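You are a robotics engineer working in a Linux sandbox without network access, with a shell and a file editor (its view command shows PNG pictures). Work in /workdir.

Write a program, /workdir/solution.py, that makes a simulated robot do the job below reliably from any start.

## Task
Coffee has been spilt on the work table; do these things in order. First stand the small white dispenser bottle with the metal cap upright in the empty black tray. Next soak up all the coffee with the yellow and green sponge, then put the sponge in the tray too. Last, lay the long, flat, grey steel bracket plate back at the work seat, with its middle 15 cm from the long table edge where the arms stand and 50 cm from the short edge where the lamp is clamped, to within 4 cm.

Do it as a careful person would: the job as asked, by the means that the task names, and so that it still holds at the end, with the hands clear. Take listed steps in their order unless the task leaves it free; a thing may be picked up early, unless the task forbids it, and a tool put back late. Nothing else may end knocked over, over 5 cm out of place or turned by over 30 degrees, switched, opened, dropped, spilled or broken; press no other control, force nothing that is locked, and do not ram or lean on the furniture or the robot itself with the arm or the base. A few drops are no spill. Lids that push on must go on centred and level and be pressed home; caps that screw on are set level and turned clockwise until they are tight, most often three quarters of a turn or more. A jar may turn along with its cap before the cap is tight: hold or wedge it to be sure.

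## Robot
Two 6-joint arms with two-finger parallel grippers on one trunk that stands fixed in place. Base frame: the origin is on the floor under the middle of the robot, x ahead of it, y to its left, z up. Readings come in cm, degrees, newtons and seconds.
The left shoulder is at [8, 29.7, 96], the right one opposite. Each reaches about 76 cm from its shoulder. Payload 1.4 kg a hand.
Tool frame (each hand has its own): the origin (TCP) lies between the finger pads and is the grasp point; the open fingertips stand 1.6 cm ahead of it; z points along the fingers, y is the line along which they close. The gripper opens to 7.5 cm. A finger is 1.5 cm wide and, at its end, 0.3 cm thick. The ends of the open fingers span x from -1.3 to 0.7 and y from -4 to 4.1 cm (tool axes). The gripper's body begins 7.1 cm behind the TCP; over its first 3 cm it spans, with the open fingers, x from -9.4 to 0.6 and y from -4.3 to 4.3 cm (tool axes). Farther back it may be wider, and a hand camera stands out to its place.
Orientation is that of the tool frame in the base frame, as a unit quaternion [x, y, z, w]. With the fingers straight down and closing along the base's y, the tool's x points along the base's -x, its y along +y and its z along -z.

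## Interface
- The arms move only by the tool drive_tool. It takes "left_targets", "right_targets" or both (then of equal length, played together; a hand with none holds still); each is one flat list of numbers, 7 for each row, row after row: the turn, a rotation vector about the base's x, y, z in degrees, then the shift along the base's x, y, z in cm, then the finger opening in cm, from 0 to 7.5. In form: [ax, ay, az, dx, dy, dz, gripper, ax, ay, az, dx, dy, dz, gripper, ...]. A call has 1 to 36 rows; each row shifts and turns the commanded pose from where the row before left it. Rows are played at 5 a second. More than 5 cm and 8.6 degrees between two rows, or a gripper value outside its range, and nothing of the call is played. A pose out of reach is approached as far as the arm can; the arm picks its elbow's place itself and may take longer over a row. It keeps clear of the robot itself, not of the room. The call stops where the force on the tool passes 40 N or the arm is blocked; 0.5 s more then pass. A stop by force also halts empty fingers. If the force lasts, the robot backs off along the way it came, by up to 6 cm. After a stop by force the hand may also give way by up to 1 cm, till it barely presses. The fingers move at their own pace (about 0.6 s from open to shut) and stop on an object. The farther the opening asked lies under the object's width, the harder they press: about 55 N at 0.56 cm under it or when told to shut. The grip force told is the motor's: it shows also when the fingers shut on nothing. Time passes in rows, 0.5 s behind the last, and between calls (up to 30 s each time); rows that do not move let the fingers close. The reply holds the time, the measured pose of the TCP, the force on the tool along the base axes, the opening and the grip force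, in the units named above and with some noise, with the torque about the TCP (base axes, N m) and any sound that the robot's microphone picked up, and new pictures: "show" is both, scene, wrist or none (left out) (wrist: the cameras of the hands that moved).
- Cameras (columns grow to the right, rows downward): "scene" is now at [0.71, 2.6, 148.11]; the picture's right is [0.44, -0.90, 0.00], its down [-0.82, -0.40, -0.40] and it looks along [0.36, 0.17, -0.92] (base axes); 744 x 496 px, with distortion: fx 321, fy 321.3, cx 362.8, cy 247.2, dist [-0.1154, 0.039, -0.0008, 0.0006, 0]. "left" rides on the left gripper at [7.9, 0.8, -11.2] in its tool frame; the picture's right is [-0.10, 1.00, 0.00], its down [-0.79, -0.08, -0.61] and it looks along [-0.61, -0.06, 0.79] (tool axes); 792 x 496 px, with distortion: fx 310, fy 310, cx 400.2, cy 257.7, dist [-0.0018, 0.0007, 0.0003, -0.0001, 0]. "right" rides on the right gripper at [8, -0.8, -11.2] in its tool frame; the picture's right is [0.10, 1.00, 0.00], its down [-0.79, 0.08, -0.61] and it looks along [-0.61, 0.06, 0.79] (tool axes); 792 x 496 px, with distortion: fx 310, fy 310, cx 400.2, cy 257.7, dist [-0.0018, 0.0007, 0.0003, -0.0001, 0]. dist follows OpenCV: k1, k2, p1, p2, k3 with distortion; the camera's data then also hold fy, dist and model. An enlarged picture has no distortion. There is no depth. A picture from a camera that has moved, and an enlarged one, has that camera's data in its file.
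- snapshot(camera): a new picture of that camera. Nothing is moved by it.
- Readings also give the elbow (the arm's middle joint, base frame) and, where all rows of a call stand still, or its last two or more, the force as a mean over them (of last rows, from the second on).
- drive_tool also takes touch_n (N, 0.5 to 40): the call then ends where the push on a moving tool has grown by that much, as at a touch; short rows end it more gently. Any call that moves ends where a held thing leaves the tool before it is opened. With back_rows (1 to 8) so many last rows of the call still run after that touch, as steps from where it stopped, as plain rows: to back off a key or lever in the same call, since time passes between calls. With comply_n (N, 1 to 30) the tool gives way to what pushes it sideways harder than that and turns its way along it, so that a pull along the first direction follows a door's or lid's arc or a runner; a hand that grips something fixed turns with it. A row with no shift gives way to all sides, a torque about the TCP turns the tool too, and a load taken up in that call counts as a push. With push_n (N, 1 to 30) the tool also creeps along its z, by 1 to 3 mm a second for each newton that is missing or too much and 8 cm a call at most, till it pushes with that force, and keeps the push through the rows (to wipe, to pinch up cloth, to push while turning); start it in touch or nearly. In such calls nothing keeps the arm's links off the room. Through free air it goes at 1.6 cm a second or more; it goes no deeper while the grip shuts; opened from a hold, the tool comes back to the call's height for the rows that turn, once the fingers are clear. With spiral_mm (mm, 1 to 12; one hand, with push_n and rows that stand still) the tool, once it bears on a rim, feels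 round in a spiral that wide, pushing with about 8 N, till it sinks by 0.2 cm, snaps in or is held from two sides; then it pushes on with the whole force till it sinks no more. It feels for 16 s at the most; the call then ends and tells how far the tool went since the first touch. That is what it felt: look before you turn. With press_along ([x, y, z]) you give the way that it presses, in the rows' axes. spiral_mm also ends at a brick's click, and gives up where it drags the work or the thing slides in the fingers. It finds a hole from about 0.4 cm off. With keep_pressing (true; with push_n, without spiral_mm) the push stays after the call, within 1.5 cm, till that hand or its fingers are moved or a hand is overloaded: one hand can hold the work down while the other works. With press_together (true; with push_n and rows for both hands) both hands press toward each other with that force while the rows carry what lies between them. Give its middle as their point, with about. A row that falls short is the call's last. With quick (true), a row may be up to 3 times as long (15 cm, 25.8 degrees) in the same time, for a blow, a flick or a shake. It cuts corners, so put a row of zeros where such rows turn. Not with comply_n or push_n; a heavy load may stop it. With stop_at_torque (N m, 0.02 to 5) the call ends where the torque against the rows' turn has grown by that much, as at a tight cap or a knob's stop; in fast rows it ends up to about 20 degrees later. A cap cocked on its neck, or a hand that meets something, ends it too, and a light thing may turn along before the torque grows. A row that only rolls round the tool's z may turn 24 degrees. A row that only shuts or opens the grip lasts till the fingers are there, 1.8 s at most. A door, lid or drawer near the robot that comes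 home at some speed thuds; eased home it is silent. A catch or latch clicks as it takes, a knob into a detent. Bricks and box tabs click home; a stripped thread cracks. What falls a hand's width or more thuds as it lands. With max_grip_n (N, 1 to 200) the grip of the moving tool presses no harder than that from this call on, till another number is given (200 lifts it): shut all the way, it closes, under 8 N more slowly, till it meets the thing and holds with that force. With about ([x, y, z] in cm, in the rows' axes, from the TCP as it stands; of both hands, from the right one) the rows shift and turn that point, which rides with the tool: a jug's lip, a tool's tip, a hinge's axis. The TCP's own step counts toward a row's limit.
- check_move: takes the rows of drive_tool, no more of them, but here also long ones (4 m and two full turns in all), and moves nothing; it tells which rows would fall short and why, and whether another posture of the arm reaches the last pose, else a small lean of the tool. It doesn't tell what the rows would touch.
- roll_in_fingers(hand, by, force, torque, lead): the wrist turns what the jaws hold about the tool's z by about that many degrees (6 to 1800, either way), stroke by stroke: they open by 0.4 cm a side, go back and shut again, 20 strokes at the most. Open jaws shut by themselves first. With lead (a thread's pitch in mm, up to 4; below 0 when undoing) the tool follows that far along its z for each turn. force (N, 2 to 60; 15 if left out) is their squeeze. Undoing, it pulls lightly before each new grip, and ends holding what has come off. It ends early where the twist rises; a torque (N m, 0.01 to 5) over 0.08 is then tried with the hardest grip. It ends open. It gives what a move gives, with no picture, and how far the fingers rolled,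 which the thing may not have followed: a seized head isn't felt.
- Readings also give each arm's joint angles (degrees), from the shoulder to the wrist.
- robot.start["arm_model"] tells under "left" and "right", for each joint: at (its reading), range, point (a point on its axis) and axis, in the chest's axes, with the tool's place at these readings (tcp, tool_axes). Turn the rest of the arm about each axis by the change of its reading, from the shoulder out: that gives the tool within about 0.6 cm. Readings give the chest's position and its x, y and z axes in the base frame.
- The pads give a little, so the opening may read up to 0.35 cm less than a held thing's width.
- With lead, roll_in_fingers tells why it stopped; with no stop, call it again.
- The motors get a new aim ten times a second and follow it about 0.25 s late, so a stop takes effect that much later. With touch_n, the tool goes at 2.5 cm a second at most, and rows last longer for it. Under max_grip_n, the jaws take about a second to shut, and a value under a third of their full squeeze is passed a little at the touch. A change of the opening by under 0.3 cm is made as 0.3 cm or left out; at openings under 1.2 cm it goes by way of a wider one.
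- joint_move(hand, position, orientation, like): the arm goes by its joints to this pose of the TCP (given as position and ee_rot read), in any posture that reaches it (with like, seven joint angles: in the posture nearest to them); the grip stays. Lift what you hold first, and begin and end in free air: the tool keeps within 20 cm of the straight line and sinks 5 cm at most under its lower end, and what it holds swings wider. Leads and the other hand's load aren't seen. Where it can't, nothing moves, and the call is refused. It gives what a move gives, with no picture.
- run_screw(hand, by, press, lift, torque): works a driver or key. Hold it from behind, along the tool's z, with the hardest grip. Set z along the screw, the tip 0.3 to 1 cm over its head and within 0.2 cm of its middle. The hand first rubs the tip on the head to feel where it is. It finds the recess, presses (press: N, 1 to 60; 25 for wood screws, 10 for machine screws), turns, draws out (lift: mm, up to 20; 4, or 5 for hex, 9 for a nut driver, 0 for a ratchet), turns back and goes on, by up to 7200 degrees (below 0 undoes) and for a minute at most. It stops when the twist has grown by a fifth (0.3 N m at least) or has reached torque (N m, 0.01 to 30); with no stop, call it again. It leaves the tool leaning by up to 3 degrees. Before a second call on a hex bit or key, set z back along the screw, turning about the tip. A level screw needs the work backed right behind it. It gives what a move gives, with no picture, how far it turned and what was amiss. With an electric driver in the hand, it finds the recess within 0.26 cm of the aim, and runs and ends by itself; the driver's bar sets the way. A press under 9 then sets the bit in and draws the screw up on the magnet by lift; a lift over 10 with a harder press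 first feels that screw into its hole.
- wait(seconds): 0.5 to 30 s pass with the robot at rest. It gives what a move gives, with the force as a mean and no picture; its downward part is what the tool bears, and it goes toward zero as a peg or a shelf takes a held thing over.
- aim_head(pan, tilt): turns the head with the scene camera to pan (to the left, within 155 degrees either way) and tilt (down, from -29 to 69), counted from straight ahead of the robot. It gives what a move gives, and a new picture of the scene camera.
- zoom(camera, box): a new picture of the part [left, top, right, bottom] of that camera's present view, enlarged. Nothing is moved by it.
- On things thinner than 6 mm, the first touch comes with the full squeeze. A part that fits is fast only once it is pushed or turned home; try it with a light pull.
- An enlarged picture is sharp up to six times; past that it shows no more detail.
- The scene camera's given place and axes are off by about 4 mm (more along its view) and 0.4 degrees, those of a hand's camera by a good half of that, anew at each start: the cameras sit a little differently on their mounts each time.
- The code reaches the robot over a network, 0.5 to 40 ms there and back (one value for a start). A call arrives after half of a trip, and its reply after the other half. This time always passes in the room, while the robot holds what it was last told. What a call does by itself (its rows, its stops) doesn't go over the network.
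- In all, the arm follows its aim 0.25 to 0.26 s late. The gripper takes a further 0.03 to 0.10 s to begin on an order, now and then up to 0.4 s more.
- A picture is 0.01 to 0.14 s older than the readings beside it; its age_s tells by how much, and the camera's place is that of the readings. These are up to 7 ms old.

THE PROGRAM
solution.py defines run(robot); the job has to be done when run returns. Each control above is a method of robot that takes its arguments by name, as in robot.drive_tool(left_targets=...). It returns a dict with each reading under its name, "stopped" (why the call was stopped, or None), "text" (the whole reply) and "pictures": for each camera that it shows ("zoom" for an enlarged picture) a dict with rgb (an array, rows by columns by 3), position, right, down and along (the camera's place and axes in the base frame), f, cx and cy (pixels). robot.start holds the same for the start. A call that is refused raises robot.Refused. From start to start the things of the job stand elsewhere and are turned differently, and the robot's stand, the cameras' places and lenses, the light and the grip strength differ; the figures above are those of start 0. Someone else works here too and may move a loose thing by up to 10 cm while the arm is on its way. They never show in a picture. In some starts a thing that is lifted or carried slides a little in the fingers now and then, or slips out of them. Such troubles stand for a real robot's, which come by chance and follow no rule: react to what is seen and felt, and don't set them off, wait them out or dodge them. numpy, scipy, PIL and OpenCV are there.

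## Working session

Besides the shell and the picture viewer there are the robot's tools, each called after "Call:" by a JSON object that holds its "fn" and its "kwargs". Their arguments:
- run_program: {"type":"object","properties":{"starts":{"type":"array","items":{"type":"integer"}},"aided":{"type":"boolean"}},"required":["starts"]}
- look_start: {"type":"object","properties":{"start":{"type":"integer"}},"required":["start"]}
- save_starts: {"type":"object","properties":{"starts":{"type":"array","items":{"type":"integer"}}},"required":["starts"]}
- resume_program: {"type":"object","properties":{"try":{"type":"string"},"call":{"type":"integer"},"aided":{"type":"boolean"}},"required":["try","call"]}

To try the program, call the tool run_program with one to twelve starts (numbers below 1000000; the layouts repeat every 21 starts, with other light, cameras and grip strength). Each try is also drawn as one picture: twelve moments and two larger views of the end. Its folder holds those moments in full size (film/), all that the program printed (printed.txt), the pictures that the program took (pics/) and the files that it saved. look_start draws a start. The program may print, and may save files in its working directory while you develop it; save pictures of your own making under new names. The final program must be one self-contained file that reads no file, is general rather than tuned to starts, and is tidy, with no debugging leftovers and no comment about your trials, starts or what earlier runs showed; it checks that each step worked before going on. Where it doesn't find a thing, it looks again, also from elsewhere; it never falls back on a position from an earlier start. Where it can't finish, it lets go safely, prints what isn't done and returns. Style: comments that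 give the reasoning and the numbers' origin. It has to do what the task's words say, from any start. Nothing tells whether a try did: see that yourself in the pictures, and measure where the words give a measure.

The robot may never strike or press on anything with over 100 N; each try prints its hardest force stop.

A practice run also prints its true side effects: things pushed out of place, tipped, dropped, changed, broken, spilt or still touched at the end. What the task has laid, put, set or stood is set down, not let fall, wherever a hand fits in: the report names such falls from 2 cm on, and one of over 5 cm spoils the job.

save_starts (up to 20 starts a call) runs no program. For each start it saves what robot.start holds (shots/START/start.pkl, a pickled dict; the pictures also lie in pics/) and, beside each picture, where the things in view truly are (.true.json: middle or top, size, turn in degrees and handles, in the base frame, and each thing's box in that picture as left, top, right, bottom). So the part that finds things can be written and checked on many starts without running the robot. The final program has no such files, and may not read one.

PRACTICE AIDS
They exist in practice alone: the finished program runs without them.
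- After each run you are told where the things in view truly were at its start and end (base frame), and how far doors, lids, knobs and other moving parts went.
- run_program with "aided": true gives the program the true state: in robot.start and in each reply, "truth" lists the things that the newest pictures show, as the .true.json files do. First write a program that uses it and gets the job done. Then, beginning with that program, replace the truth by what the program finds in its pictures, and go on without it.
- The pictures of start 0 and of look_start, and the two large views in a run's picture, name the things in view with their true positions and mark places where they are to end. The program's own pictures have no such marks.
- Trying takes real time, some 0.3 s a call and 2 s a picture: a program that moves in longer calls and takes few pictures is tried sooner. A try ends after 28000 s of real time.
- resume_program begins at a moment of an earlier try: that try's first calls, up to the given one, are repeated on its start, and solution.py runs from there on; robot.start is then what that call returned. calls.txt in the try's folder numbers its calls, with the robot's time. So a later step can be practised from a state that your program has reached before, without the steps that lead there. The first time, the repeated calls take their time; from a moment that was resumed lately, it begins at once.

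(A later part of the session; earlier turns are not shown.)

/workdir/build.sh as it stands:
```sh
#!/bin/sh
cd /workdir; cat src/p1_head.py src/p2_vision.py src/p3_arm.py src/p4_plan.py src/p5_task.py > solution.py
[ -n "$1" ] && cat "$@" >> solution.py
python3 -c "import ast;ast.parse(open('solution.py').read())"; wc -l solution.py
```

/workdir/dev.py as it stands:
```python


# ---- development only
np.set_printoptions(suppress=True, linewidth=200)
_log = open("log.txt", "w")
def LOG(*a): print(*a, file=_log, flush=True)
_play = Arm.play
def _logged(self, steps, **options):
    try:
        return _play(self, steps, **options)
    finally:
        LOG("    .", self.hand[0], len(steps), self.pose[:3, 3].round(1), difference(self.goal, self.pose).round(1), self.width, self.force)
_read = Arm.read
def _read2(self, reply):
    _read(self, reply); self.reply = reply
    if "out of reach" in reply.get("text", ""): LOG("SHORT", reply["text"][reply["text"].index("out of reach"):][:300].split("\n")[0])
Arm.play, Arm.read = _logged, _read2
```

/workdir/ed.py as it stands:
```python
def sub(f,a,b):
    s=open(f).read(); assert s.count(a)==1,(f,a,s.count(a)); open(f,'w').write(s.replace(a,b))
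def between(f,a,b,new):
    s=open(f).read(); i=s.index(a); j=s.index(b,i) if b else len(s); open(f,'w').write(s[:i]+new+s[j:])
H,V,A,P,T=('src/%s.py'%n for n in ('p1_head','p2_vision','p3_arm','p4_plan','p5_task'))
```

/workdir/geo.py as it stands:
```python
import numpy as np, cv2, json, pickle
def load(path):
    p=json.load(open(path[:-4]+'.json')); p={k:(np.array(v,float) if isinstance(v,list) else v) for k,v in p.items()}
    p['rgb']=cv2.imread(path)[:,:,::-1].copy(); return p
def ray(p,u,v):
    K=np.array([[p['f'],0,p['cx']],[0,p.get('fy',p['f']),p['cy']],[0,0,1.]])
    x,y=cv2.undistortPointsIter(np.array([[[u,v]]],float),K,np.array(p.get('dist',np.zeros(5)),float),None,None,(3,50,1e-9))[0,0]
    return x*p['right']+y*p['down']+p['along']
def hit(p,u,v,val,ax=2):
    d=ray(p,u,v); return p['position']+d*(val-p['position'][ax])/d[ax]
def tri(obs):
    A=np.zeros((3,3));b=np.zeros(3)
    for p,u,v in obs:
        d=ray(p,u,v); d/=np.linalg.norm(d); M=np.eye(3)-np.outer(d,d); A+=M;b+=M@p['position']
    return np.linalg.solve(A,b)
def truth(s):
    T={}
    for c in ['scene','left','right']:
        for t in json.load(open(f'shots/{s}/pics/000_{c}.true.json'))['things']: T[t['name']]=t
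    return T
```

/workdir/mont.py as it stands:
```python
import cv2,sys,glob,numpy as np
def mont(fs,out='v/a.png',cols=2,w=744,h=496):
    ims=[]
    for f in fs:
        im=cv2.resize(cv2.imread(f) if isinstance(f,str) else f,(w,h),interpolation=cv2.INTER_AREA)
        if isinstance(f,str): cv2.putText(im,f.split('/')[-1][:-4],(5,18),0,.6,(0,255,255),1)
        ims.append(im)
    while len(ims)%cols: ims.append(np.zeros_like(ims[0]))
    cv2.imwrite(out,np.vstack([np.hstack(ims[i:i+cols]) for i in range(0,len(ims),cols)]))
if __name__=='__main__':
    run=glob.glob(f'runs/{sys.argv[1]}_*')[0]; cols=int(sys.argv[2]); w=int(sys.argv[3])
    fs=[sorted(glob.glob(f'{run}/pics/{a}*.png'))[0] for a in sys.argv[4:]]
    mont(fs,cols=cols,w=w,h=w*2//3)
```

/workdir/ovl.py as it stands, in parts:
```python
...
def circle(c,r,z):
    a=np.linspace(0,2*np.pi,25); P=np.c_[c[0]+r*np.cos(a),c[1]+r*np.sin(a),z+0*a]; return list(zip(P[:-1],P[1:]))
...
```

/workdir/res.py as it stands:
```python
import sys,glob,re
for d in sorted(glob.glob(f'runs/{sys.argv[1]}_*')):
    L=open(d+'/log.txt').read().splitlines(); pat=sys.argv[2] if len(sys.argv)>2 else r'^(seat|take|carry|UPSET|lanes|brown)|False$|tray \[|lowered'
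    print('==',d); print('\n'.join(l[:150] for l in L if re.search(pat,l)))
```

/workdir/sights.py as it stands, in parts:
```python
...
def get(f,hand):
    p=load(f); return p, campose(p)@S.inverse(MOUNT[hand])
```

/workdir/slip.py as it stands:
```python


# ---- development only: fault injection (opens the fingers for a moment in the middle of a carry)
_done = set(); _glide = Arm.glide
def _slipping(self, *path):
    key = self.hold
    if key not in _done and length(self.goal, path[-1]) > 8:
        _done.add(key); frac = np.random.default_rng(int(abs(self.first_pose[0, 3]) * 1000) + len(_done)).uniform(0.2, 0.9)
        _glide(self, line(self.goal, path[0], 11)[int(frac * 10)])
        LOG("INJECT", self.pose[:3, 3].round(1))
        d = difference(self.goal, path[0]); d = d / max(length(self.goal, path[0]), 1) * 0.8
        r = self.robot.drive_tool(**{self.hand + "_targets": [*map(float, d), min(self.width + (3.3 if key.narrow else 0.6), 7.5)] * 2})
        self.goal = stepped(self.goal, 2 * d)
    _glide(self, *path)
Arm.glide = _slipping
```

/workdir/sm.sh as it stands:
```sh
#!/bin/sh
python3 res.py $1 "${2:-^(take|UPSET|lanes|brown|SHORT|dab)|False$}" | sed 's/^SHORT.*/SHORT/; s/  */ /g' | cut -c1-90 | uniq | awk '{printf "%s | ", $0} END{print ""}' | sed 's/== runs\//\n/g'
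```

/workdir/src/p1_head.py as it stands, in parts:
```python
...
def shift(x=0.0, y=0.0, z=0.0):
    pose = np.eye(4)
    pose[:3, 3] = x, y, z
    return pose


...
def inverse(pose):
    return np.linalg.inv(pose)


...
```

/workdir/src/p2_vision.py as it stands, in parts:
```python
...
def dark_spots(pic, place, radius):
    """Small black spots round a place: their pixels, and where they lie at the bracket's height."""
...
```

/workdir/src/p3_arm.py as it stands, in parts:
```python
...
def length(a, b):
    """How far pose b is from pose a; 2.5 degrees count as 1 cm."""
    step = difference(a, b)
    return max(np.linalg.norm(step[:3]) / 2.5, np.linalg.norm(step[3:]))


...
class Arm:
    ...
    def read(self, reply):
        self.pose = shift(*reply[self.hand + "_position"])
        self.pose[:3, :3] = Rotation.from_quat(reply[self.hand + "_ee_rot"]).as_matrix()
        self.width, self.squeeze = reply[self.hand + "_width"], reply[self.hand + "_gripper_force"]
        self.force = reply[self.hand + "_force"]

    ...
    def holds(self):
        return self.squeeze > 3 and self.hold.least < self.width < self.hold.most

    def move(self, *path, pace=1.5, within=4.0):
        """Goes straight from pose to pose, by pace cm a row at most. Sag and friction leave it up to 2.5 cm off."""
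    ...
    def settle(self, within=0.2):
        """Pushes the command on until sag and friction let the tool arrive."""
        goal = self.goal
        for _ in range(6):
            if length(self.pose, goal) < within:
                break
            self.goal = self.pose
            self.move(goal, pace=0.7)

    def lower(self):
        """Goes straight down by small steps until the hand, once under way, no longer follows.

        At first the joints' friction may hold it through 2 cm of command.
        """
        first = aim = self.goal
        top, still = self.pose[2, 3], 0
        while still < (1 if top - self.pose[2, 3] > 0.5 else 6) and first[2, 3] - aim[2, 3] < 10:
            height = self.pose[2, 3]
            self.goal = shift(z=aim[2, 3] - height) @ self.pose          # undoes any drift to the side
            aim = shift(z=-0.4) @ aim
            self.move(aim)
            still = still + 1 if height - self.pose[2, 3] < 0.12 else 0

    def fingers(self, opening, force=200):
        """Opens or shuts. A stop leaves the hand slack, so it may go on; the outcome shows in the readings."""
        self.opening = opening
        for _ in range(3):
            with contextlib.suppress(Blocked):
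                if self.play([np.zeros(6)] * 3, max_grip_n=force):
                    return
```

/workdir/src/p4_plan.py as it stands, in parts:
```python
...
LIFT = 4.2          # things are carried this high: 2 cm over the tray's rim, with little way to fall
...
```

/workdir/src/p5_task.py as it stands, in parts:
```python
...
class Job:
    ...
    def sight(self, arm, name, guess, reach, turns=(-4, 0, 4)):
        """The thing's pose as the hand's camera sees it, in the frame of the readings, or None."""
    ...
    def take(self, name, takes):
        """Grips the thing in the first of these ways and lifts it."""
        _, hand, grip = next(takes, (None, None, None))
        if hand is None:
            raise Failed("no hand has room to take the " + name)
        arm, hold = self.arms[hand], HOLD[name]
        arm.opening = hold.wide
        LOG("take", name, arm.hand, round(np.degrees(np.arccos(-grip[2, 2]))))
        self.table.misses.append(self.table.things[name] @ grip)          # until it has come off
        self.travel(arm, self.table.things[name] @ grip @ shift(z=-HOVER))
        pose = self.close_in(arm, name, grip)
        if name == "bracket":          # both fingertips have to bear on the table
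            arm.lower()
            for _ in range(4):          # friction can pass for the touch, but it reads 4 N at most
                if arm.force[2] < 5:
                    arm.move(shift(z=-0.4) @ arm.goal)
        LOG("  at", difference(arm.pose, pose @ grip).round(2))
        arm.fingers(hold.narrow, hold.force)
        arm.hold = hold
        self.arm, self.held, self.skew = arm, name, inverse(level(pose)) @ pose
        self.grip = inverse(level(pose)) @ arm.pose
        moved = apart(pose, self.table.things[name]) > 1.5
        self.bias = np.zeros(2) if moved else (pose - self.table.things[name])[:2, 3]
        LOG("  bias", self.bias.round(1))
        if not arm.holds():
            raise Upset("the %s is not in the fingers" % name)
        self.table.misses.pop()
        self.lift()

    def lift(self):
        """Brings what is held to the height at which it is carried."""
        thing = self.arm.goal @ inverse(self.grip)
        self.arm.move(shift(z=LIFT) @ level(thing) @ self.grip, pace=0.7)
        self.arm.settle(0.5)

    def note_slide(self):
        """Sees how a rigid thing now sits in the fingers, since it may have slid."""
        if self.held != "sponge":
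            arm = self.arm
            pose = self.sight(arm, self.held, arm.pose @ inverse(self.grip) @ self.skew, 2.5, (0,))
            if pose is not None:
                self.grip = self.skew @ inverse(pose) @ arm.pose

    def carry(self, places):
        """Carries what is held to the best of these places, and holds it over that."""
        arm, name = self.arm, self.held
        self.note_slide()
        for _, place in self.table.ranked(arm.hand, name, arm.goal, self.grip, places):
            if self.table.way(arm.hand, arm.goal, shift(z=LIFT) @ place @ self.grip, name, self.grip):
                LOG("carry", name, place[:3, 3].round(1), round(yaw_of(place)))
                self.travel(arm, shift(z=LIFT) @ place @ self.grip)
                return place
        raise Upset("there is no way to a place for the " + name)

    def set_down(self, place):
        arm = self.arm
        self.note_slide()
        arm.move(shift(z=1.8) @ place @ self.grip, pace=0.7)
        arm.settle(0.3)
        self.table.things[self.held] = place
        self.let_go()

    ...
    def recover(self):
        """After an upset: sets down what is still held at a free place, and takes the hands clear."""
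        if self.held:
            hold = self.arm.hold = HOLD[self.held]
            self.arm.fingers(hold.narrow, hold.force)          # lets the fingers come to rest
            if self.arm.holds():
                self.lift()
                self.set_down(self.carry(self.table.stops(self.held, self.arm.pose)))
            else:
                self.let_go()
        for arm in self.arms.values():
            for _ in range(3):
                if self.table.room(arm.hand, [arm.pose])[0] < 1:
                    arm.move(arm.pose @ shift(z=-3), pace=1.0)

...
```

View /workdir/runs/020_start155/film.png

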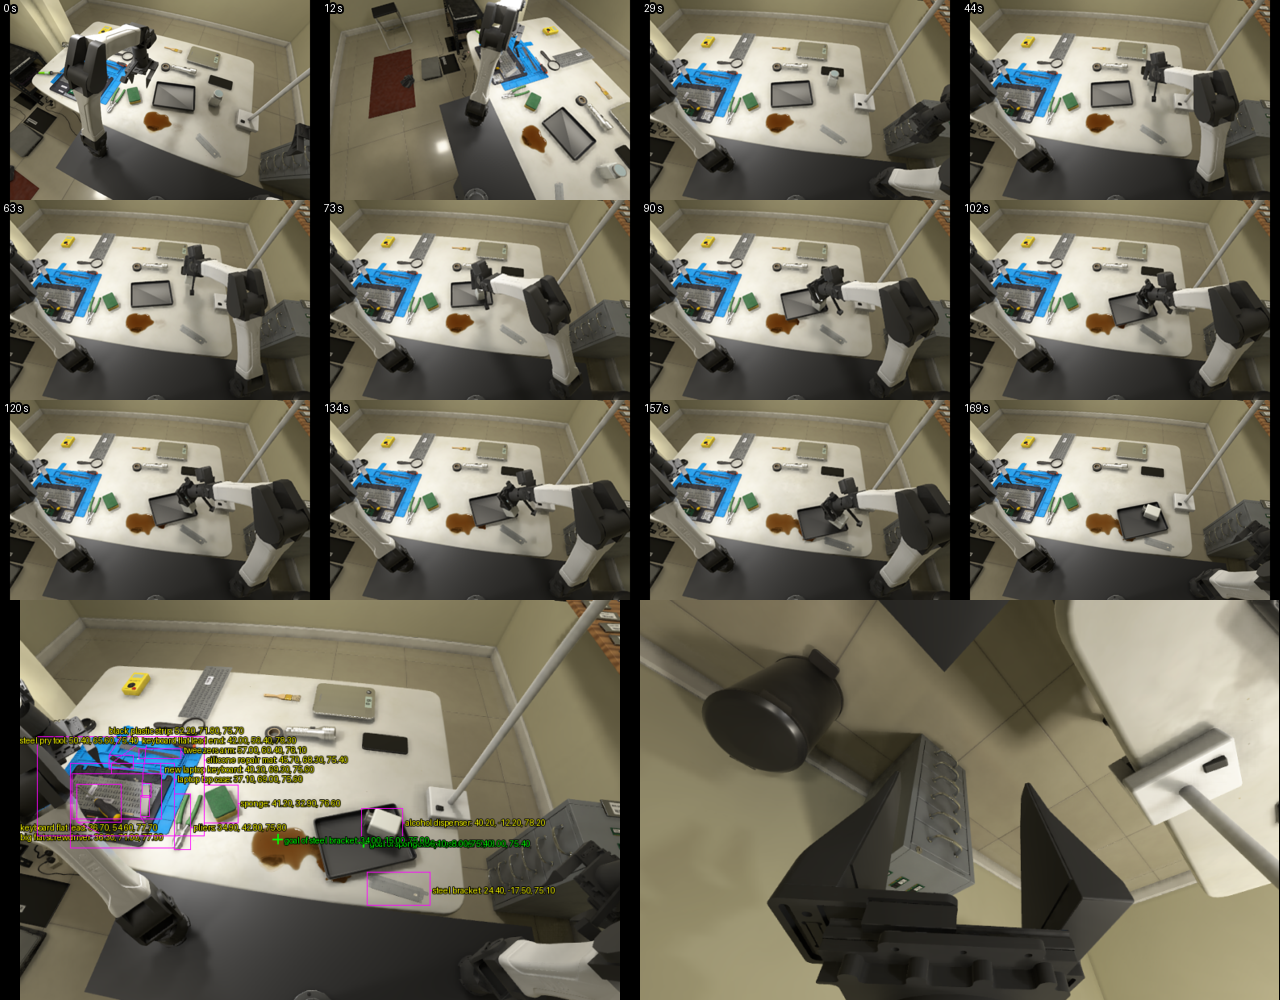

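```bash
cd /workdir && python3 - <<'E'
import glob,re,numpy as np
num=lambda s:[float(x) for x in s.replace(',',' ').split()]
R={}
for d in sorted(glob.glob('runs/01[79]_*')):
    L=open(d+'/log.txt').read().splitlines(); seq=[]
    for i,l in enumerate(L):
        m=re.match(r'    \. \w (\d+) \[(.*?)\] \[(.*?)\] ([\d.]+) \[(.*?)\]',l)
        if l.startswith('take'): name=l.split()[1]
        if m: seq.append((int(m[1]),num(m[2]),num(m[3])[5],num(m[5])[2]))
        if l.startswith('  lowered'):
            n=re.match(r'    \. \w (\d+) \[(.*?)\] ',L[i+1]); jump=np.subtract(num(n[2]),seq[-1][1])
            k=len(seq)-1
            while seq[k][0]==1 and len(seq)-k<9: k-=1
            R.setdefault(name,[]).append(' '.join('%.1f/%.0f'%(a[1][2]-b[1][2],b[3]) for a,b in zip(seq[k:],seq[k+1:]))+' lag %.1f jump %.1f,%.1f'%(seq[-1][2],np.hypot(*jump[:2]),jump[2]))
for k,v in R.items(): print(k); print('\n'.join(v[:14]).replace('0.','.'))
E
```

```text
bottle
.5/0 .9/0 .2/1 .0/2 lag -.3 jump .5,.6
.0/-2 .1/1 .4/0 .4/0 .3/-0 .3/1 .0/1 lag 1.0 jump .1,-.2
-.1/-2 .1/-0 .5/-1 .2/-0 .4/-0 .4/0 .0/1 lag .9 jump .1,.0
.2/-2 .0/0 .6/0 .2/-0 .4/0 .0/0 lag .7 jump .5,.1
.0/-2 -.1/-0 .2/-0 .4/0 .4/0 .4/0 .3/1 -.1/1 lag 1.8 jump .3,.0
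.5/-0 .3/-2 .4/-3 .1/-0 lag .0 jump .2,.1
-.1/-1 .3/-1 .2/-1 .3/1 .5/0 .3/-0 .6/-0 .1/0 lag 1.5 jump .6,.3
.5/0 .7/-2 .3/-0 -.1/0 lag .2 jump .1,.0
.0/-3 .0/-3 .0/-3 -.2/-4 -.2/-1 .3/-2 .3/-2 .2/-1 lag .9 jump .2,.2
.5/-0 .2/-0 .5/1 .3/0 .0/2 lag .5 jump .1,.0
-.3/-0 .3/0 .5/0 .2/-0 .5/-0 .0/1 lag .4 jump .1,.1
-.1/0 .1/0 .3/1 .4/1 .5/1 .3/1 .0/2 lag 1.0 jump .2,.2
.3/-1 .2/-0 .4/-1 .5/-0 .3/-0 .5/1 .2/0 .1/1 lag .8 jump .3,.1
-.3/-2 -.1/0 .5/-1 .0/-1 .4/-2 .6/1 .3/-0 .1/0 lag .9 jump .4,.2
sponge
.0/-0 .1/0 .1/-0 .0/0 .2/1 .3/2 .2/2 .1/3 lag 1.9 jump .1,.0
.5/0 .2/2 .2/4 .3/4 .2/6 .2/7 .1/10 .0/13 lag 1.4 jump 1.5,.2
.4/2 .4/1 .3/2 .3/4 .2/4 .2/6 .1/10 .0/11 lag 1.3 jump 1.3,.4
-.3/-3 -.1/0 .4/-1 .0/1 .0/1 .3/1 .5/2 .0/1 lag 1.7 jump .0,-.2
.0/-0 .0/-1 .1/-0 .1/0 .1/2 .8/1 .0/2 lag 1.7 jump .1,-.1
.2/-1 .1/0 -.1/1 .4/-1 .3/0 .2/0 .3/3 -.1/2 lag 2.7 jump .1,-.3
.1/-1 -.1/-2 -.4/-3 -.1/-0 .1/-1 .3/-2 .2/-1 .0/0 lag 1.4 jump .1,-.1
.1/-1 -.1/-2 -.1/-2 .0/-1 .0/1 .0/2 .4/0 .1/2 lag 1.2 jump .1,.0
.0/-0 .0/-0 -.1/-0 .1/1 .6/1 .3/1 .6/2 .0/0 lag 2.3 jump .1,.0
.3/2 .5/2 .4/0 .2/2 .2/3 .2/4 .1/5 .1/6 lag 1.2 jump .1,.2
.0/-0 .2/0 .2/1 .7/1 .2/-0 .2/2 .2/3 .1/3 lag 2.0 jump .9,.2
.5/1 .5/-1 .3/2 .4/2 .2/2 .2/2 .1/3 lag .7 jump .0,.0
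.0/0 .1/2 .2/1 .4/1 .5/3 .1/0 .2/2 .1/2 lag 2.6 jump .4,-.5
-.1/-2 .1/-0 .1/-1 -.1/1 .3/1 .6/2 .3/1 .0/0 lag 2.0 jump .0,-.1
bracket
.4/2 .5/1 .3/1 .3/2 .5/0 .2/3 .0/6 lag .5 jump .3,.1
.5/1 .3/1 .4/1 .4/1 .2/4 .0/8 lag .5 jump .8,.1
.5/0 .4/0 .3/2 .2/2 .3/3 .0/3 lag .6 jump .1,.1
.5/0 .3/1 .4/0 .2/2 lag .1 jump .6,.2
-.2/-0 .0/1 .7/1 .3/2 .4/2 .1/2 lag .4 jump .0,.0
.4/2 .4/1 .6/1 .2/2 .4/0 .4/3 .0/5 lag .3 jump .1,-.1
.5/2 .5/2 .5/2 .4/2 .3/2 .1/4 .2/5 .1/9 lag .8 jump .7,.2
.5/3 .4/1 .5/3 .3/3 .4/2 .2/4 .0/7 lag .5 jump .9,.1
-.4/-2 -.2/-0 -.2/-1 .1/-0 .0/1 .2/1 .6/-0 .0/2 lag 1.7 jump .1,-.2
.4/2 .7/1 .2/1 .2/1 .1/4 lag .4 jump .2,.0
.5/1 .4/2 .3/2 .5/2 .4/1 .2/1 .1/3 .2/6 lag .7 jump .4,.0
.5/2 .4/2 .5/2 .3/2 .0/6 lag .2 jump .0,.0
.4/2 .5/2 .0/2 lag .1 jump .0,.0
```

```bash
cd /workdir && python3 - <<'E'
from ed import *
between(A,'''    def lower(self):''','''    def fingers(self''','''    def lower(self):
        """Goes straight down by small steps until the hand bears on something with about 5 N.

        The joints' friction alone reads 3.5 N at most, though it may hold the hand through 2 cm of
        command. Returns by how much the command has gone on since the hand slowed.
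        """
        aim, pressed = self.goal, 0.0
        for _ in range(30):
            height = self.pose[2, 3]
            self.goal = shift(z=aim[2, 3] - height) @ self.pose          # undoes any drift to the side
            aim = shift(z=-0.4) @ aim
            try:
                self.move(aim, within=8)
            except Blocked:
                return 0.0
            sunk = height - self.pose[2, 3]
            pressed = pressed + 0.4 - sunk if sunk < 0.25 else 0.0
            if pressed > 3.5 or pressed and self.force[2] > 5:
                break
        return pressed

''')
sub(A,'''            if length(self.pose, goal) < within:
                break''','''            if length(self.pose, goal) < within or self.force[2] > 8:          # or it bears on something
                break''')
sub(T,'''            arm.lower()
            for _ in range(4):          # friction can pass for the touch, but it reads 4 N at most
                if arm.force[2] < 5:
                    arm.move(shift(z=-0.4) @ arm.goal)
''','''            arm.lower()
''')
between(T,'''    def note_slide(self):''','''    def carry(self''','''    def note_slide(self):
        """Sees how a rigid thing now sits in the fingers, since it may have slid."""
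        arm = self.arm
        expected = arm.pose @ inverse(self.grip) @ self.skew
        for drop in {"bottle": (0, 3), "bracket": (0,), "sponge": ()}[self.held]:
            pose = self.sight(arm, self.held, shift(z=-drop) @ expected, 2.5, (0,))
            if pose is not None:
                self.grip = self.skew @ inverse(pose) @ arm.pose
                if pose[2, 3] < expected[2, 3] - 0.5:
                    self.lift()
                return

''')
sub(T,'''        arm.move(shift(z=1.8) @ place @ self.grip, pace=0.7)
        arm.settle(0.3)
''','''        arm.move(shift(z=LIFT) @ place @ self.grip, pace=0.7)
        arm.settle(0.5)
''')
sub(T,'''                arm.lower()
                LOG("  lowered", round(arm.pose[2, 3] - self.grip[2, 3], 2))
''','''                pressed = arm.lower()
                LOG("  lowered", round(arm.pose[2, 3] - self.grip[2, 3], 2), round(pressed, 1), arm.force)
                arm.move(shift(z=pressed) @ arm.goal, within=8)          # else the freed hand would jump down
''')
sub(T,'''            if self.arm.holds():
                self.lift()
''','''            if self.arm.holds():
                self.grip = shift(z=1.5) @ self.grip          # it may hang lower than it did
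                self.lift()
''')
E
./build.sh dev.py slip.py
```

```text
1458 solution.py
```

Call:
{"fn": "run_program", "kwargs": {"starts": [155,152,157], "aided": true}}

```text
start 155: the program ran to its end; ended at 505 s after 474 calls; force stops 0; side effects: none; picture: runs/021_start155/film.png
truly, at the start (base frame, cm): alcohol dispenser middle [55.7, -11.8, 79.6], turned 86.0 degrees; parts tray top [50.4, 10.8, 75.4], turned 103.0 degrees; sponge middle [41.2, 32.9, 76.6]; steel bracket middle [28.8, -14.4, 75.1], turned -31.0 degrees; stained table front top [30.0, 12.0, 75.0], turned -90.0 degrees; pliers middle [34.9, 42.8, 75.8], turned -178.0 degrees; black parts tray middle [50.4, 10.8, 76.1], turned 103.0 degrees; lamp switch middle [47.5, -28.6, 78.2], turned to 12.0 degrees (shut -12.0, open 12.0); keyboard flat lead middle [36.7, 54.6, 77.7], turned to -0.1 degrees (shut -25.0, open 150.0); keyboard flat lead end middle [42.0, 56.4, 78.3], turned to -0.0 degrees (shut -25.0, open 150.0); insulating tape middle [70.0, 23.6, 75.9], turned -90.0 degrees; small screwdriver middle [61.1, 55.5, 76.7], turned 84.0 degrees; torch middle [72.0, 11.6, 77.2], turned -90.0 degrees; tweezers arm middle [57.0, 60.4, 76.1], turned to -0.0 degrees (shut 0.0, open 3.0); steel tweezers middle [57.0, 59.9, 75.6], turned -94.0 degrees; steel pry tool middle [50.4, 65.6, 75.4], turned -92.0 degrees
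truly, at the end (base frame, cm): alcohol dispenser middle [48.9, 4.8, 80.0], turned 101.0 degrees; parts tray top [50.4, 10.8, 75.4], turned 103.0 degrees; sponge middle [50.0, 14.5, 77.0]; steel bracket middle [34.4, 14.7, 75.1], turned 180.0 degrees; stained table front top [30.0, 12.0, 75.0], turned -90.0 degrees; keyboard flat lead middle [36.7, 54.6, 77.7], turned to -0.1 degrees (shut -25.0, open 150.0); keyboard flat lead end middle [42.0, 56.4, 78.3], turned to -0.0 degrees (shut -25.0, open 150.0); big flat screwdriver middle [36.3, 71.0, 77.0], turned 65.0 degrees; laptop top case middle [37.1, 69.0, 75.6], turned -90.0 degrees; new laptop keyboard middle [40.2, 69.3, 75.6], turned -90.0 degrees; silicone repair mat middle [45.7, 68.3, 75.4], turned -90.0 degrees; steel pry tool middle [50.4, 65.6, 75.4], turned -92.0 degrees; pliers middle [34.9, 42.8, 75.8], turned -178.0 degrees; black plastic strip middle [52.2, 71.8, 75.7], turned -106.0 degrees; plastic chip middle [54.5, 66.6, 75.3], turned -82.0 degrees; tweezers arm middle [57.0, 60.4, 76.1], turned to -0.0 degrees (shut 0.0, open 3.0)
truly, parts that move: lamp switch turns from -12 (shut) to 12 (open) degrees: 12 at the start, 12 to 12 on the way, 12 at the end; keyboard flat lead turns from -25 (shut) to 150 (open) degrees: -0.1 at the start, -0.1 to -0.1 on the way, -0.1 at the end; keyboard flat lead end turns from -25 (shut) to 150 (open) degrees: -0 at the start, -0 to -0 on the way, -0 at the end; tweezers arm turns from 0 (shut) to 3 (open) degrees: -0 at the start, -0 to -0 on the way, -0 at the end
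Beginning the step again: the left hand has lost its hold
Beginning the step again: the bracket is no longer where it was
Beginning the step again: the bracket is no longer where it was
Beginning the step again: the right hand has lost its hold
The job is done.

start 152: the program ran to its end; ended at 512 s after 446 calls; force stops 0; side effects: none; picture: runs/021_start152/film.png
truly, at the start (base frame, cm): alcohol dispenser middle [54.7, -24.9, 79.6], turned -117.0 degrees; parts tray top [44.3, -3.4, 75.4], turned -159.0 degrees; sponge middle [54.0, 23.7, 76.6]; steel bracket middle [27.4, -22.0, 75.1], turned -89.0 degrees; stained table front top [25.0, 12.0, 75.0], turned -90.0 degrees; black parts tray middle [44.3, -3.4, 76.1], turned -159.0 degrees; lamp switch middle [42.5, -28.6, 78.2], turned to 12.0 degrees (shut -12.0, open 12.0); insulating tape middle [65.0, 12.2, 75.9], turned -90.0 degrees; pliers middle [29.9, 42.8, 75.8], turned -178.0 degrees; torch middle [67.0, 0.2, 77.2], turned -90.0 degrees
truly, at the end (base frame, cm): alcohol dispenser middle [50.3, -3.2, 80.0], turned -61.0 degrees; parts tray top [44.3, -3.4, 75.4], turned -159.0 degrees; sponge middle [39.3, -5.5, 77.0]; steel bracket middle [30.2, 12.6, 75.1], turned -146.0 degrees; stained table front top [25.0, 12.0, 75.0], turned -90.0 degrees; keyboard flat lead end middle [37.0, 56.4, 78.3], turned to -0.0 degrees (shut -25.0, open 150.0); keyboard flat lead middle [31.7, 54.6, 77.7], turned to -0.1 degrees (shut -25.0, open 150.0); big flat screwdriver middle [31.3, 71.0, 77.0], turned 65.0 degrees; new laptop keyboard middle [35.2, 69.3, 75.6], turned -90.0 degrees; laptop top case middle [32.1, 69.0, 75.6], turned -90.0 degrees; silicone repair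 mat middle [40.7, 68.3, 75.4], turned -90.0 degrees; steel pry tool middle [45.4, 65.6, 75.4], turned -92.0 degrees; black plastic strip middle [47.2, 71.8, 75.7], turned -106.0 degrees; tweezers arm middle [52.0, 60.4, 76.1], turned to -0.0 degrees (shut 0.0, open 3.0); pliers middle [29.9, 42.8, 75.8], turned -178.0 degrees; steel tweezers middle [52.0, 59.9, 75.6], turned -94.0 degrees
truly, parts that move: lamp switch turns from -12 (shut) to 12 (open) degrees: 12 at the start, 12 to 12 on the way, 12 at the end; tweezers arm turns from 0 (shut) to 3 (open) degrees: -0 at the start, -0 to -0 on the way, -0 at the end; keyboard flat lead end turns from -25 (shut) to 150 (open) degrees: -0 at the start, -0 to -0 on the way, -0 at the end; keyboard flat lead turns from -25 (shut) to 150 (open) degrees: -0.1 at the start, -0.1 to -0.1 on the way, -0.1 at the end
Beginning the step again: the bottle is no longer where it was
Beginning the step again: the right hand has lost its hold
Beginning the step again: the left hand has lost its hold
Beginning the step again: the right hand has lost its hold
The job is done.

start 157: the program ran to its end; ended at 550 s after 490 calls; force stops 0; side effects: none; picture: runs/021_start157/film.png
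truly, at the start (base frame, cm): alcohol dispenser middle [49.3, -22.3, 79.6], turned -166.0 degrees; parts tray top [52.1, 12.0, 75.4], turned -106.0 degrees; sponge middle [48.4, 32.9, 76.6]; steel bracket middle [35.4, -15.2, 75.1], turned -137.0 degrees; stained table front top [30.0, 12.0, 75.0], turned -90.0 degrees; black parts tray middle [52.1, 12.0, 76.1], turned -106.0 degrees; pliers middle [34.9, 42.8, 75.8], turned -178.0 degrees; lamp switch middle [47.5, -28.6, 78.2], turned to 12.0 degrees (shut -12.0, open 12.0); keyboard flat lead middle [36.7, 54.6, 77.7], turned to -0.1 degrees (shut -25.0, open 150.0); insulating tape middle [70.0, 23.9, 75.9], turned -90.0 degrees; keyboard flat lead end middle [42.0, 56.4, 78.3], turned to -0.0 degrees (shut -25.0, open 150.0); torch middle [72.0, 11.9, 77.2], turned -90.0 degrees
truly, at the end (base frame, cm): alcohol dispenser middle [52.5, 7.6, 80.0], turned -103.0 degrees; parts tray top [52.1, 12.0, 75.4], turned -106.0 degrees; sponge middle [54.7, 18.0, 77.0]; steel bracket middle [34.0, 15.9, 75.1], turned -151.0 degrees; stained table front top [30.0, 12.0, 75.0], turned -90.0 degrees; keyboard flat lead middle [36.7, 54.6, 77.7], turned to -0.1 degrees (shut -25.0, open 150.0); keyboard flat lead end middle [42.0, 56.4, 78.3], turned to -0.0 degrees (shut -25.0, open 150.0); big flat screwdriver middle [36.3, 71.0, 77.0], turned 65.0 degrees; laptop top case middle [37.1, 69.0, 75.6], turned -90.0 degrees; new laptop keyboard middle [40.2, 69.3, 75.6], turned -90.0 degrees; silicone repair mat middle [45.7, 68.3, 75.4], turned -90.0 degrees; pliers middle [34.9, 42.8, 75.8], turned -178.0 degrees; steel pry tool middle [50.4, 65.6, 75.4], turned -92.0 degrees; black plastic strip middle [52.2,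 71.8, 75.7], turned -106.0 degrees; plastic chip middle [54.5, 66.6, 75.3], turned -82.0 degrees; tweezers arm middle [57.0, 60.4, 76.1], turned to -0.0 degrees (shut 0.0, open 3.0)
truly, parts that move: lamp switch turns from -12 (shut) to 12 (open) degrees: 12 at the start, 12 to 12 on the way, 12 at the end; keyboard flat lead turns from -25 (shut) to 150 (open) degrees: -0.1 at the start, -0.1 to -0.1 on the way, -0.1 at the end; keyboard flat lead end turns from -25 (shut) to 150 (open) degrees: -0 at the start, -0 to -0 on the way, -0 at the end; tweezers arm turns from 0 (shut) to 3 (open) degrees: -0 at the start, -0 to -0 on the way, -0 at the end
Beginning the step again: the bottle is no longer where it was
Beginning the step again: the right hand has lost its hold
Beginning the step again: the left hand has lost its hold
Beginning the step again: the left hand has lost its hold
The job is done.
```

```bash
cd /workdir; ./sm.sh 021 '^(take|UPSET|INJECT|lanes|brown|SHORT|dab|carry|found bra)|False$|lowered' | sed 's/is no longer where it was/gone/g; s/has lost its hold/lost/g'; grep -B7 "UPSET the bracket is no" runs/021_start155/log.txt | cut -c1-110
```

```text
021_start152 | found bracket [ 27.6 -22.3 75.6] 2 | take bottle right 35 |  sight -0.07 False | UPSET the bottle gone | found bracket [ 27.6 -22.3 75.6] 2 | take bottle right 30 | carry bottle [50.1 -1.9 75.4] 111 | INJECT [51.6 -9.2 85.5] | UPSET the right hand lost |  lowered 79.8 0.8 [4.6, 1.5, 5.4] | found bracket [ 27.6 -22.3 75.6] 2 | take sponge left 35 | lanes 21 0.989 -105 | INJECT [48.4 23.2 81.6] | UPSET the left hand lost | found bracket [ 27.6 -22.3 75.6] 2 | take sponge left 35 | lanes 21 0.989 -105 | carry sponge [38.9 26.1 75. ] -60 | brown 26 [[20.9, 14.1], [21.2, 13.9], [21.4, 14.5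], [21.7, 14.5]] | dab [24.3 15.4] -135 [ 2.5 -4.3] | carry sponge [38.9 26.1 75. ] -60 | brown 0 [] | carry sponge [39.8 -5.8 75.4] -69 |  lowered 75.37 2.0 [-1.5, -0.1, 6.3] | found bracket [ 27.6 -22.3 75.6] 2 | take bracket right 0 | carry bracket [29.9 14.1 75. ] -50 | INJECT [ 27.9 -19.1 80.8] | UPSET the right hand lost | found bracket [ 27.5 -19.6 75.7] -15 | take bracket right 0 | carry bracket [29.9 14.1 75. ] -50 |  lowered 75.4 1.9 [1.4, -0.1, 5.9] | found bracket [30.5 12.2 75.6] -55 | 
021_start155 | found bracket [ 29.2 -14.2 75.3] 60 | take bottle right 40 | carry bottle [50.2 4.5 75.4] 13 | INJECT [53.2 -2.2 84.4] |  sight None False |  lowered 75.57 3.4 [-1.5, 0.5, 6.1] | found bracket [ 29.2 -14.2 75.3] 60 | take sponge left 10 | lanes 27 0.988 15 | INJECT [40.9 33. 81.4] | UPSET the left hand lost | found bracket [ 29.2 -14.2 75.3] 60 | take sponge left 10 | lanes 27 0.993 15 | carry sponge [31.4 32.9 75. ] 30 | brown 0 [] | carry sponge [50.2 15.8 75.4] 13 |  lowered 75.08 1.4 [-1.2, -0.7, 6.6] | found bracket [ 29.2 -14.2 75.3] 60 | take bracket left 30 |  sight -0.21 False | UPSET the bracket gone | found bracket [ 26.2 -19.2 75.2] 60 | take bracket left 35 |  sight -0.17 False | UPSET the bracket gone | found bracket [ 26.2 -19.2 75.2] 60 | take bracket right 0 | carry bracket [34.4 13.7 75. ] -60 | INJECT [29.5 -9.5 81.1] | UPSET the right hand lost | found bracket [28.7 -9. 75.4] 22 | take bracket left 0 | carry bracket [34.4 14.9 75. ] -90 |  lowered 74.7 0.8 [-3.3, 2.0, 7.4] | found bracket [34.8 14.6 75.5] -89 | 
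021_start157 | found bracket [ 36.1 -14.7 75.7] -45 | take bottle right 60 |  sight -0.05 False | UPSET the bottle gone | found bracket [ 36.1 -14.7 75.8] -45 | take bottle right 40 | carry bottle [51.8 7.1 75.4] 150 | INJECT [50.2 -7.9 84.6] | UPSET the right hand lost | found bracket [ 36.1 -14.7 75.8] -45 | take bottle left 45 | carry bottle [54.2 6.4 75.4] 75 |  lowered 75.15 3.8 [-2.1, 1.4, 6.5] | found bracket [ 36.1 -14.7 75.8] -45 | found bracket [ 36.1 -14.7 75.7] -45 | take sponge left 20 | lanes 25 1.0 -105 | INJECT [36.8 30.5 81.8] | UPSET the left hand lost | found bracket [ 36.1 -14.7 75.7] -45 | take sponge left 20 | lanes 24 1.0 75 | carry sponge [31.1 33.4 75. ] 120 | brown 0 [] | carry sponge [54.7 17.7 75.4] 165 |  lowered 75.27 1.3 [0.2, -0.8, 5.6] | found bracket [ 36.1 -14.7 75.8] -45 | take bracket left 30 |  sight None False | carry bracket [34.1 15.4 75. ] -60 | INJECT [ 34.8 -15.6 81.8] | UPSET the left hand lost | found bracket [ 36. -14.7 75.7] -45 | take bracket left 30 |  sight None False | carry bracket [34.1 15.4 75. ] -60 |  lowered 74.43 0.3 [-2.9, 0.4, 7.2] | found bracket [34.4 16.3 75.9] -59 | 
  off 9.0 0.04
    . l 5 [ 30.2 -12.2  80.7] [-0.2  0.6 -0.2 -0.1 -0.1  0.2] 6.16 [0.9, 1.0, 0.0]
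  sight -0.23 [-0.  -0.2 -0.4 -0.3 -0.2  0.1]
  off 4.3 -0.11
    . l 4 [ 29.1 -13.5  78. ] [-0.1  0.7 -0.5 -0.1  0.1  0. ] 6.16 [-2.6, 3.9, 1.1]
    . l 1 [ 29.2 -13.6  78.1] [-0.2  0.4 -0.  -0.  -0.1  0. ] 6.16 [-2.3, 3.7, 1.7]
  sight -0.21 False
UPSET the bracket is no longer where it was
--
    . l 1 [ 26.5 -18.6  78.2] [-0.4 -0.1 -0.2  0.1 -0.3  0.1] 6.16 [-4.6, 8.3, 2.1]
    . l 1 [ 26.5 -18.6  78.2] [-0.2 -0.1  0.2  0.1 -0.2  0.1] 6.16 [3.0, -4.3, 0.5]
    . l 1 [ 26.3 -18.2  77.8] [ 0.4  0.1 -0.2 -0.1  0.1 -0.3] 6.16 [-3.1, 5.8, 0.6]
    . l 1 [ 26.3 -18.2  77.8] [ 0.2 -0.  -0.  -0.1  0.2 -0.3] 6.16 [2.6, -3.3, 0.2]
    . l 1 [ 26.3 -18.2  77.8] [ 0.5  0.1  0.  -0.1  0.2 -0.3] 6.16 [-3.1, 4.0, -0.8]
    . l 1 [ 26.4 -18.3  77.9] [ 0.  -0.1  0.  -0.   0.  -0.2] 6.16 [0.2, 0.5, -0.3]
  sight -0.17 False
UPSET the bracket is no longer where it was
```

```bash
cd /workdir && cat sights.py t_sight.py; python3 - <<'E'
import glob,re,numpy as np
num=lambda s:np.array([float(x) for x in s.split()])
R=[]
for d in sorted(glob.glob('runs/01[679]_*')+glob.glob('runs/021*')):
    L=open(d+'/log.txt').read().splitlines(); pl={}
    for l in L:
        if l.startswith('take'): hand,tilt=l.split()[2:4]
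        if l.startswith('  bias'): b=num(re.search(r'\[(.*)\]',l)[1])
        m=re.match(r'carry (\w+) \[(.*)\]',l)
        if m: cur=(m[1],num(m[2])[:2],b,hand,tilt)
        if l.startswith('  lowered') and float(l.split()[1])<78: pl[cur[0]]=cur
        m=re.match(r'found (\w+) \[(.*)\]',l)
        if m and m[1] in pl: c=pl.pop(m[1]); R.append((c[0],c[3],*(num(m[2])[:2]-c[1]),*c[2]))
for n in ('bottle','sponge','bracket'):
    A=np.array([r[2:] for r in R if r[0]==n]); A=A[np.hypot(A[:,0],A[:,1])<6]
    print(n,len(A),'mean',A[:,:2].mean(0).round(2),[ (k,np.sqrt(((A[:,:2]+k*A[:,2:])**2).sum(1).mean()).round(2),np.hypot(*(A[:,:2]+k*A[:,2:]).T).max().round(1)) for k in (0,.3,.6,1)])
E
```

```text
"""Offline replay of the hands' sights. seqs() -> list of (run, name, first guess, [(pic, tool, opening, file)])."""
import glob,re,json,pickle,numpy as np
from geo import load
import solution as S
def campose(p):
    m=np.eye(4); m[:3,0],m[:3,1],m[:3,2],m[:3,3]=p['right'],p['down'],p['along'],p['position']; return m
st=pickle.load(open('shots/0/start.pkl','rb'))
MOUNT={}
for h in ('left','right'):
    t=S.shift(*st[h+'_position']); t[:3,:3]=S.Rotation.from_quat(st[h+'_ee_rot']).as_matrix()
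    MOUNT[h]=S.inverse(t)@campose(st['pictures'][h])
def seqs(pat):
    out=[]
    for d in sorted(glob.glob(f'runs/{pat}_*')):
        fs=[f for f in sorted(glob.glob(d+'/pics/*_zoom.json'),key=lambda f:int(f.split('/')[-1].split('_')[0])) if json.load(open(f))['position'][2]<125]
        L=open(d+'/log.txt').read().splitlines()
        n=sum(l.startswith('  sight') for l in L)
        if n!=len(fs): continue
        found={};cur=None;k=0
        for l in L:
            m=re.match(r'found (\w+) \[(.*)\] (-?\d+)',l)
            if m: x,y,_=map(float,m[2].split()); found[m[1]]=S.standing(x,y,float(m[3]))
            if l.startswith('take'):
                _,name,hand,*_=l.split(); cur=(d,name,hand,found[name],[]); out.append(cur)
            if l.startswith(('  at','UPSET')): cur=None
            if l.startswith('  sight'):
                if cur: cur[4].append(fs[k][:-5]+'.png')
                k+=1
    return [s for s in out if s[4]]
def get(f,hand):
    p=load(f); return p, campose(p)@S.inverse(MOUNT[hand])
import sys
from sights import *
np.set_printoptions(suppress=True,linewidth=200,precision=2)
def replay(name,shape,edges,first,later,verbose=False,pat='01[3-6]',heights=((-0.6,0,0.6),(-0.6,0,0.6))):
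    D=[];U=[];F=[];END=[]
    for d,n,hand,guess,fs in seqs(pat):
        if n!=name or len(fs)<3: continue
        g=guess
        for k,f in enumerate(fs):
            p,tool=get(f,hand); reach=2.5 if k==0 else 1
            steps=np.arange(-reach,reach+.01,.25)
            pose,sup=edges(p,S.behind_gripper(p,tool,7.5)).fit(shape,[g@S.turn(z=b) for b in (-4,0,4)],S.grid(steps,steps,heights[min(k,1)]),np.array(first if k==0 else later))
            df=S.difference(g,pose)
            if verbose: print('  ',f[5:],k,round(sup,2),df.round(1))
            (D if k else F).append(abs(df)); U.append(sup)
            if sup>0.5: g=pose
    print('first',np.percentile(F,[50,90,100],axis=0)); print('later',np.percentile(D,[50,90,100],axis=0)); print('support',np.percentile(U,[0,5,20,50]))
import cv2
from mont import mont
def draw(E,shape,P):
    im=E.pic['rgb'][:,:,::-1].copy()
    im[E.distance.min(0)==0]=(0,200,200); im[~E.open]//=2
    for u,v in S.project(E.pic,S.apply(P,E.outline(shape,P)[0])): cv2.circle(im,(int(u+.5),int(v+.5)),2,(0,0,255),-1)
    return im
bottle 22 mean [-0.04 -0.21] [(0, np.float64(1.18), np.float64(2.1)), (0.3, np.float64(1.04), np.float64(1.9)), (0.6, np.float64(0.96), np.float64(1.8)), (1, np.float64(0.99), np.float64(1.8))]
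sponge 25 mean [0.24 0.1 ] [(0, np.float64(0.99), np.float64(2.0)), (0.3, np.float64(0.95), np.float64(1.8)), (0.6, np.float64(0.94), np.float64(1.7)), (1, np.float64(1.0), np.float64(2.0))]
bracket 21 mean [ 0.34 -0.13] [(0, np.float64(0.99), np.float64(2.0)), (0.3, np.float64(0.82), np.float64(1.7)), (0.6, np.float64(0.72), np.float64(1.5)), (1, np.float64(0.73), np.float64(1.1))]
```

```bash
cd /workdir && cat > t_holes.py <<'E'
from sights import *
import cv2,sys
from mont import mont
S.LOG=lambda *a:None
def allsights(pat):
    for d in sorted(glob.glob(f'runs/{pat}_*')):
        fs=[f for f in sorted(glob.glob(d+'/pics/*_zoom.json'),key=lambda f:int(f.split('/')[-1].split('_')[0])) if json.load(open(f))['position'][2]<100]
        L=open(d+'/log.txt').read().splitlines(); rows=[]
        for l in L:
            if l.startswith('take'): _,name,hand,tilt=l.split()
            if l.startswith('  sight'): rows.append((name,hand,tilt,'False' not in l))
        if len(rows)==len(fs):
            for r,f in zip(rows,fs): yield (*r,f[:-5]+'.png')
        else: print('skip',d,len(rows),len(fs))
if __name__=='__main__':
    A=[r for pat in ('01[5679]','02[01]') for r in allsights(pat) if r[0]=='bracket']
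    for t in sorted({r[2] for r in A}): print(t,sum(r[2]==t for r in A),[r[4][5:-9].replace('/pics/',':') for r in A if r[2]==t and not r[3]])
    ims=[]
    for r in [r for r in A if not r[3]][-9:]:
        p,tool=get(r[4],r[1]); im=p['rgb'][:,:,::-1].copy()
        uv,xy=S.dark_spots(p,np.r_[tool[:2,3],tool[2,3]-1.7],10)
        for u,v in uv: cv2.circle(im,(int(u),int(v)),9,(0,0,255),1)
        cv2.putText(im,r[4][5:-9]+' '+r[2],(5,20),0,.7,(0,255,255),2); ims.append(im)
    mont(ims,cols=3,w=560,h=374)
E
python3 t_holes.py
```

```text
0 85 []
10 30 []
20 19 ['015_start15:396']
30 34 ['016_start53:393', '016_start53:404', '019_start137:358', '021_start155:367', '021_start157:453', '021_start157:487']
35 11 ['021_start155:391']
```

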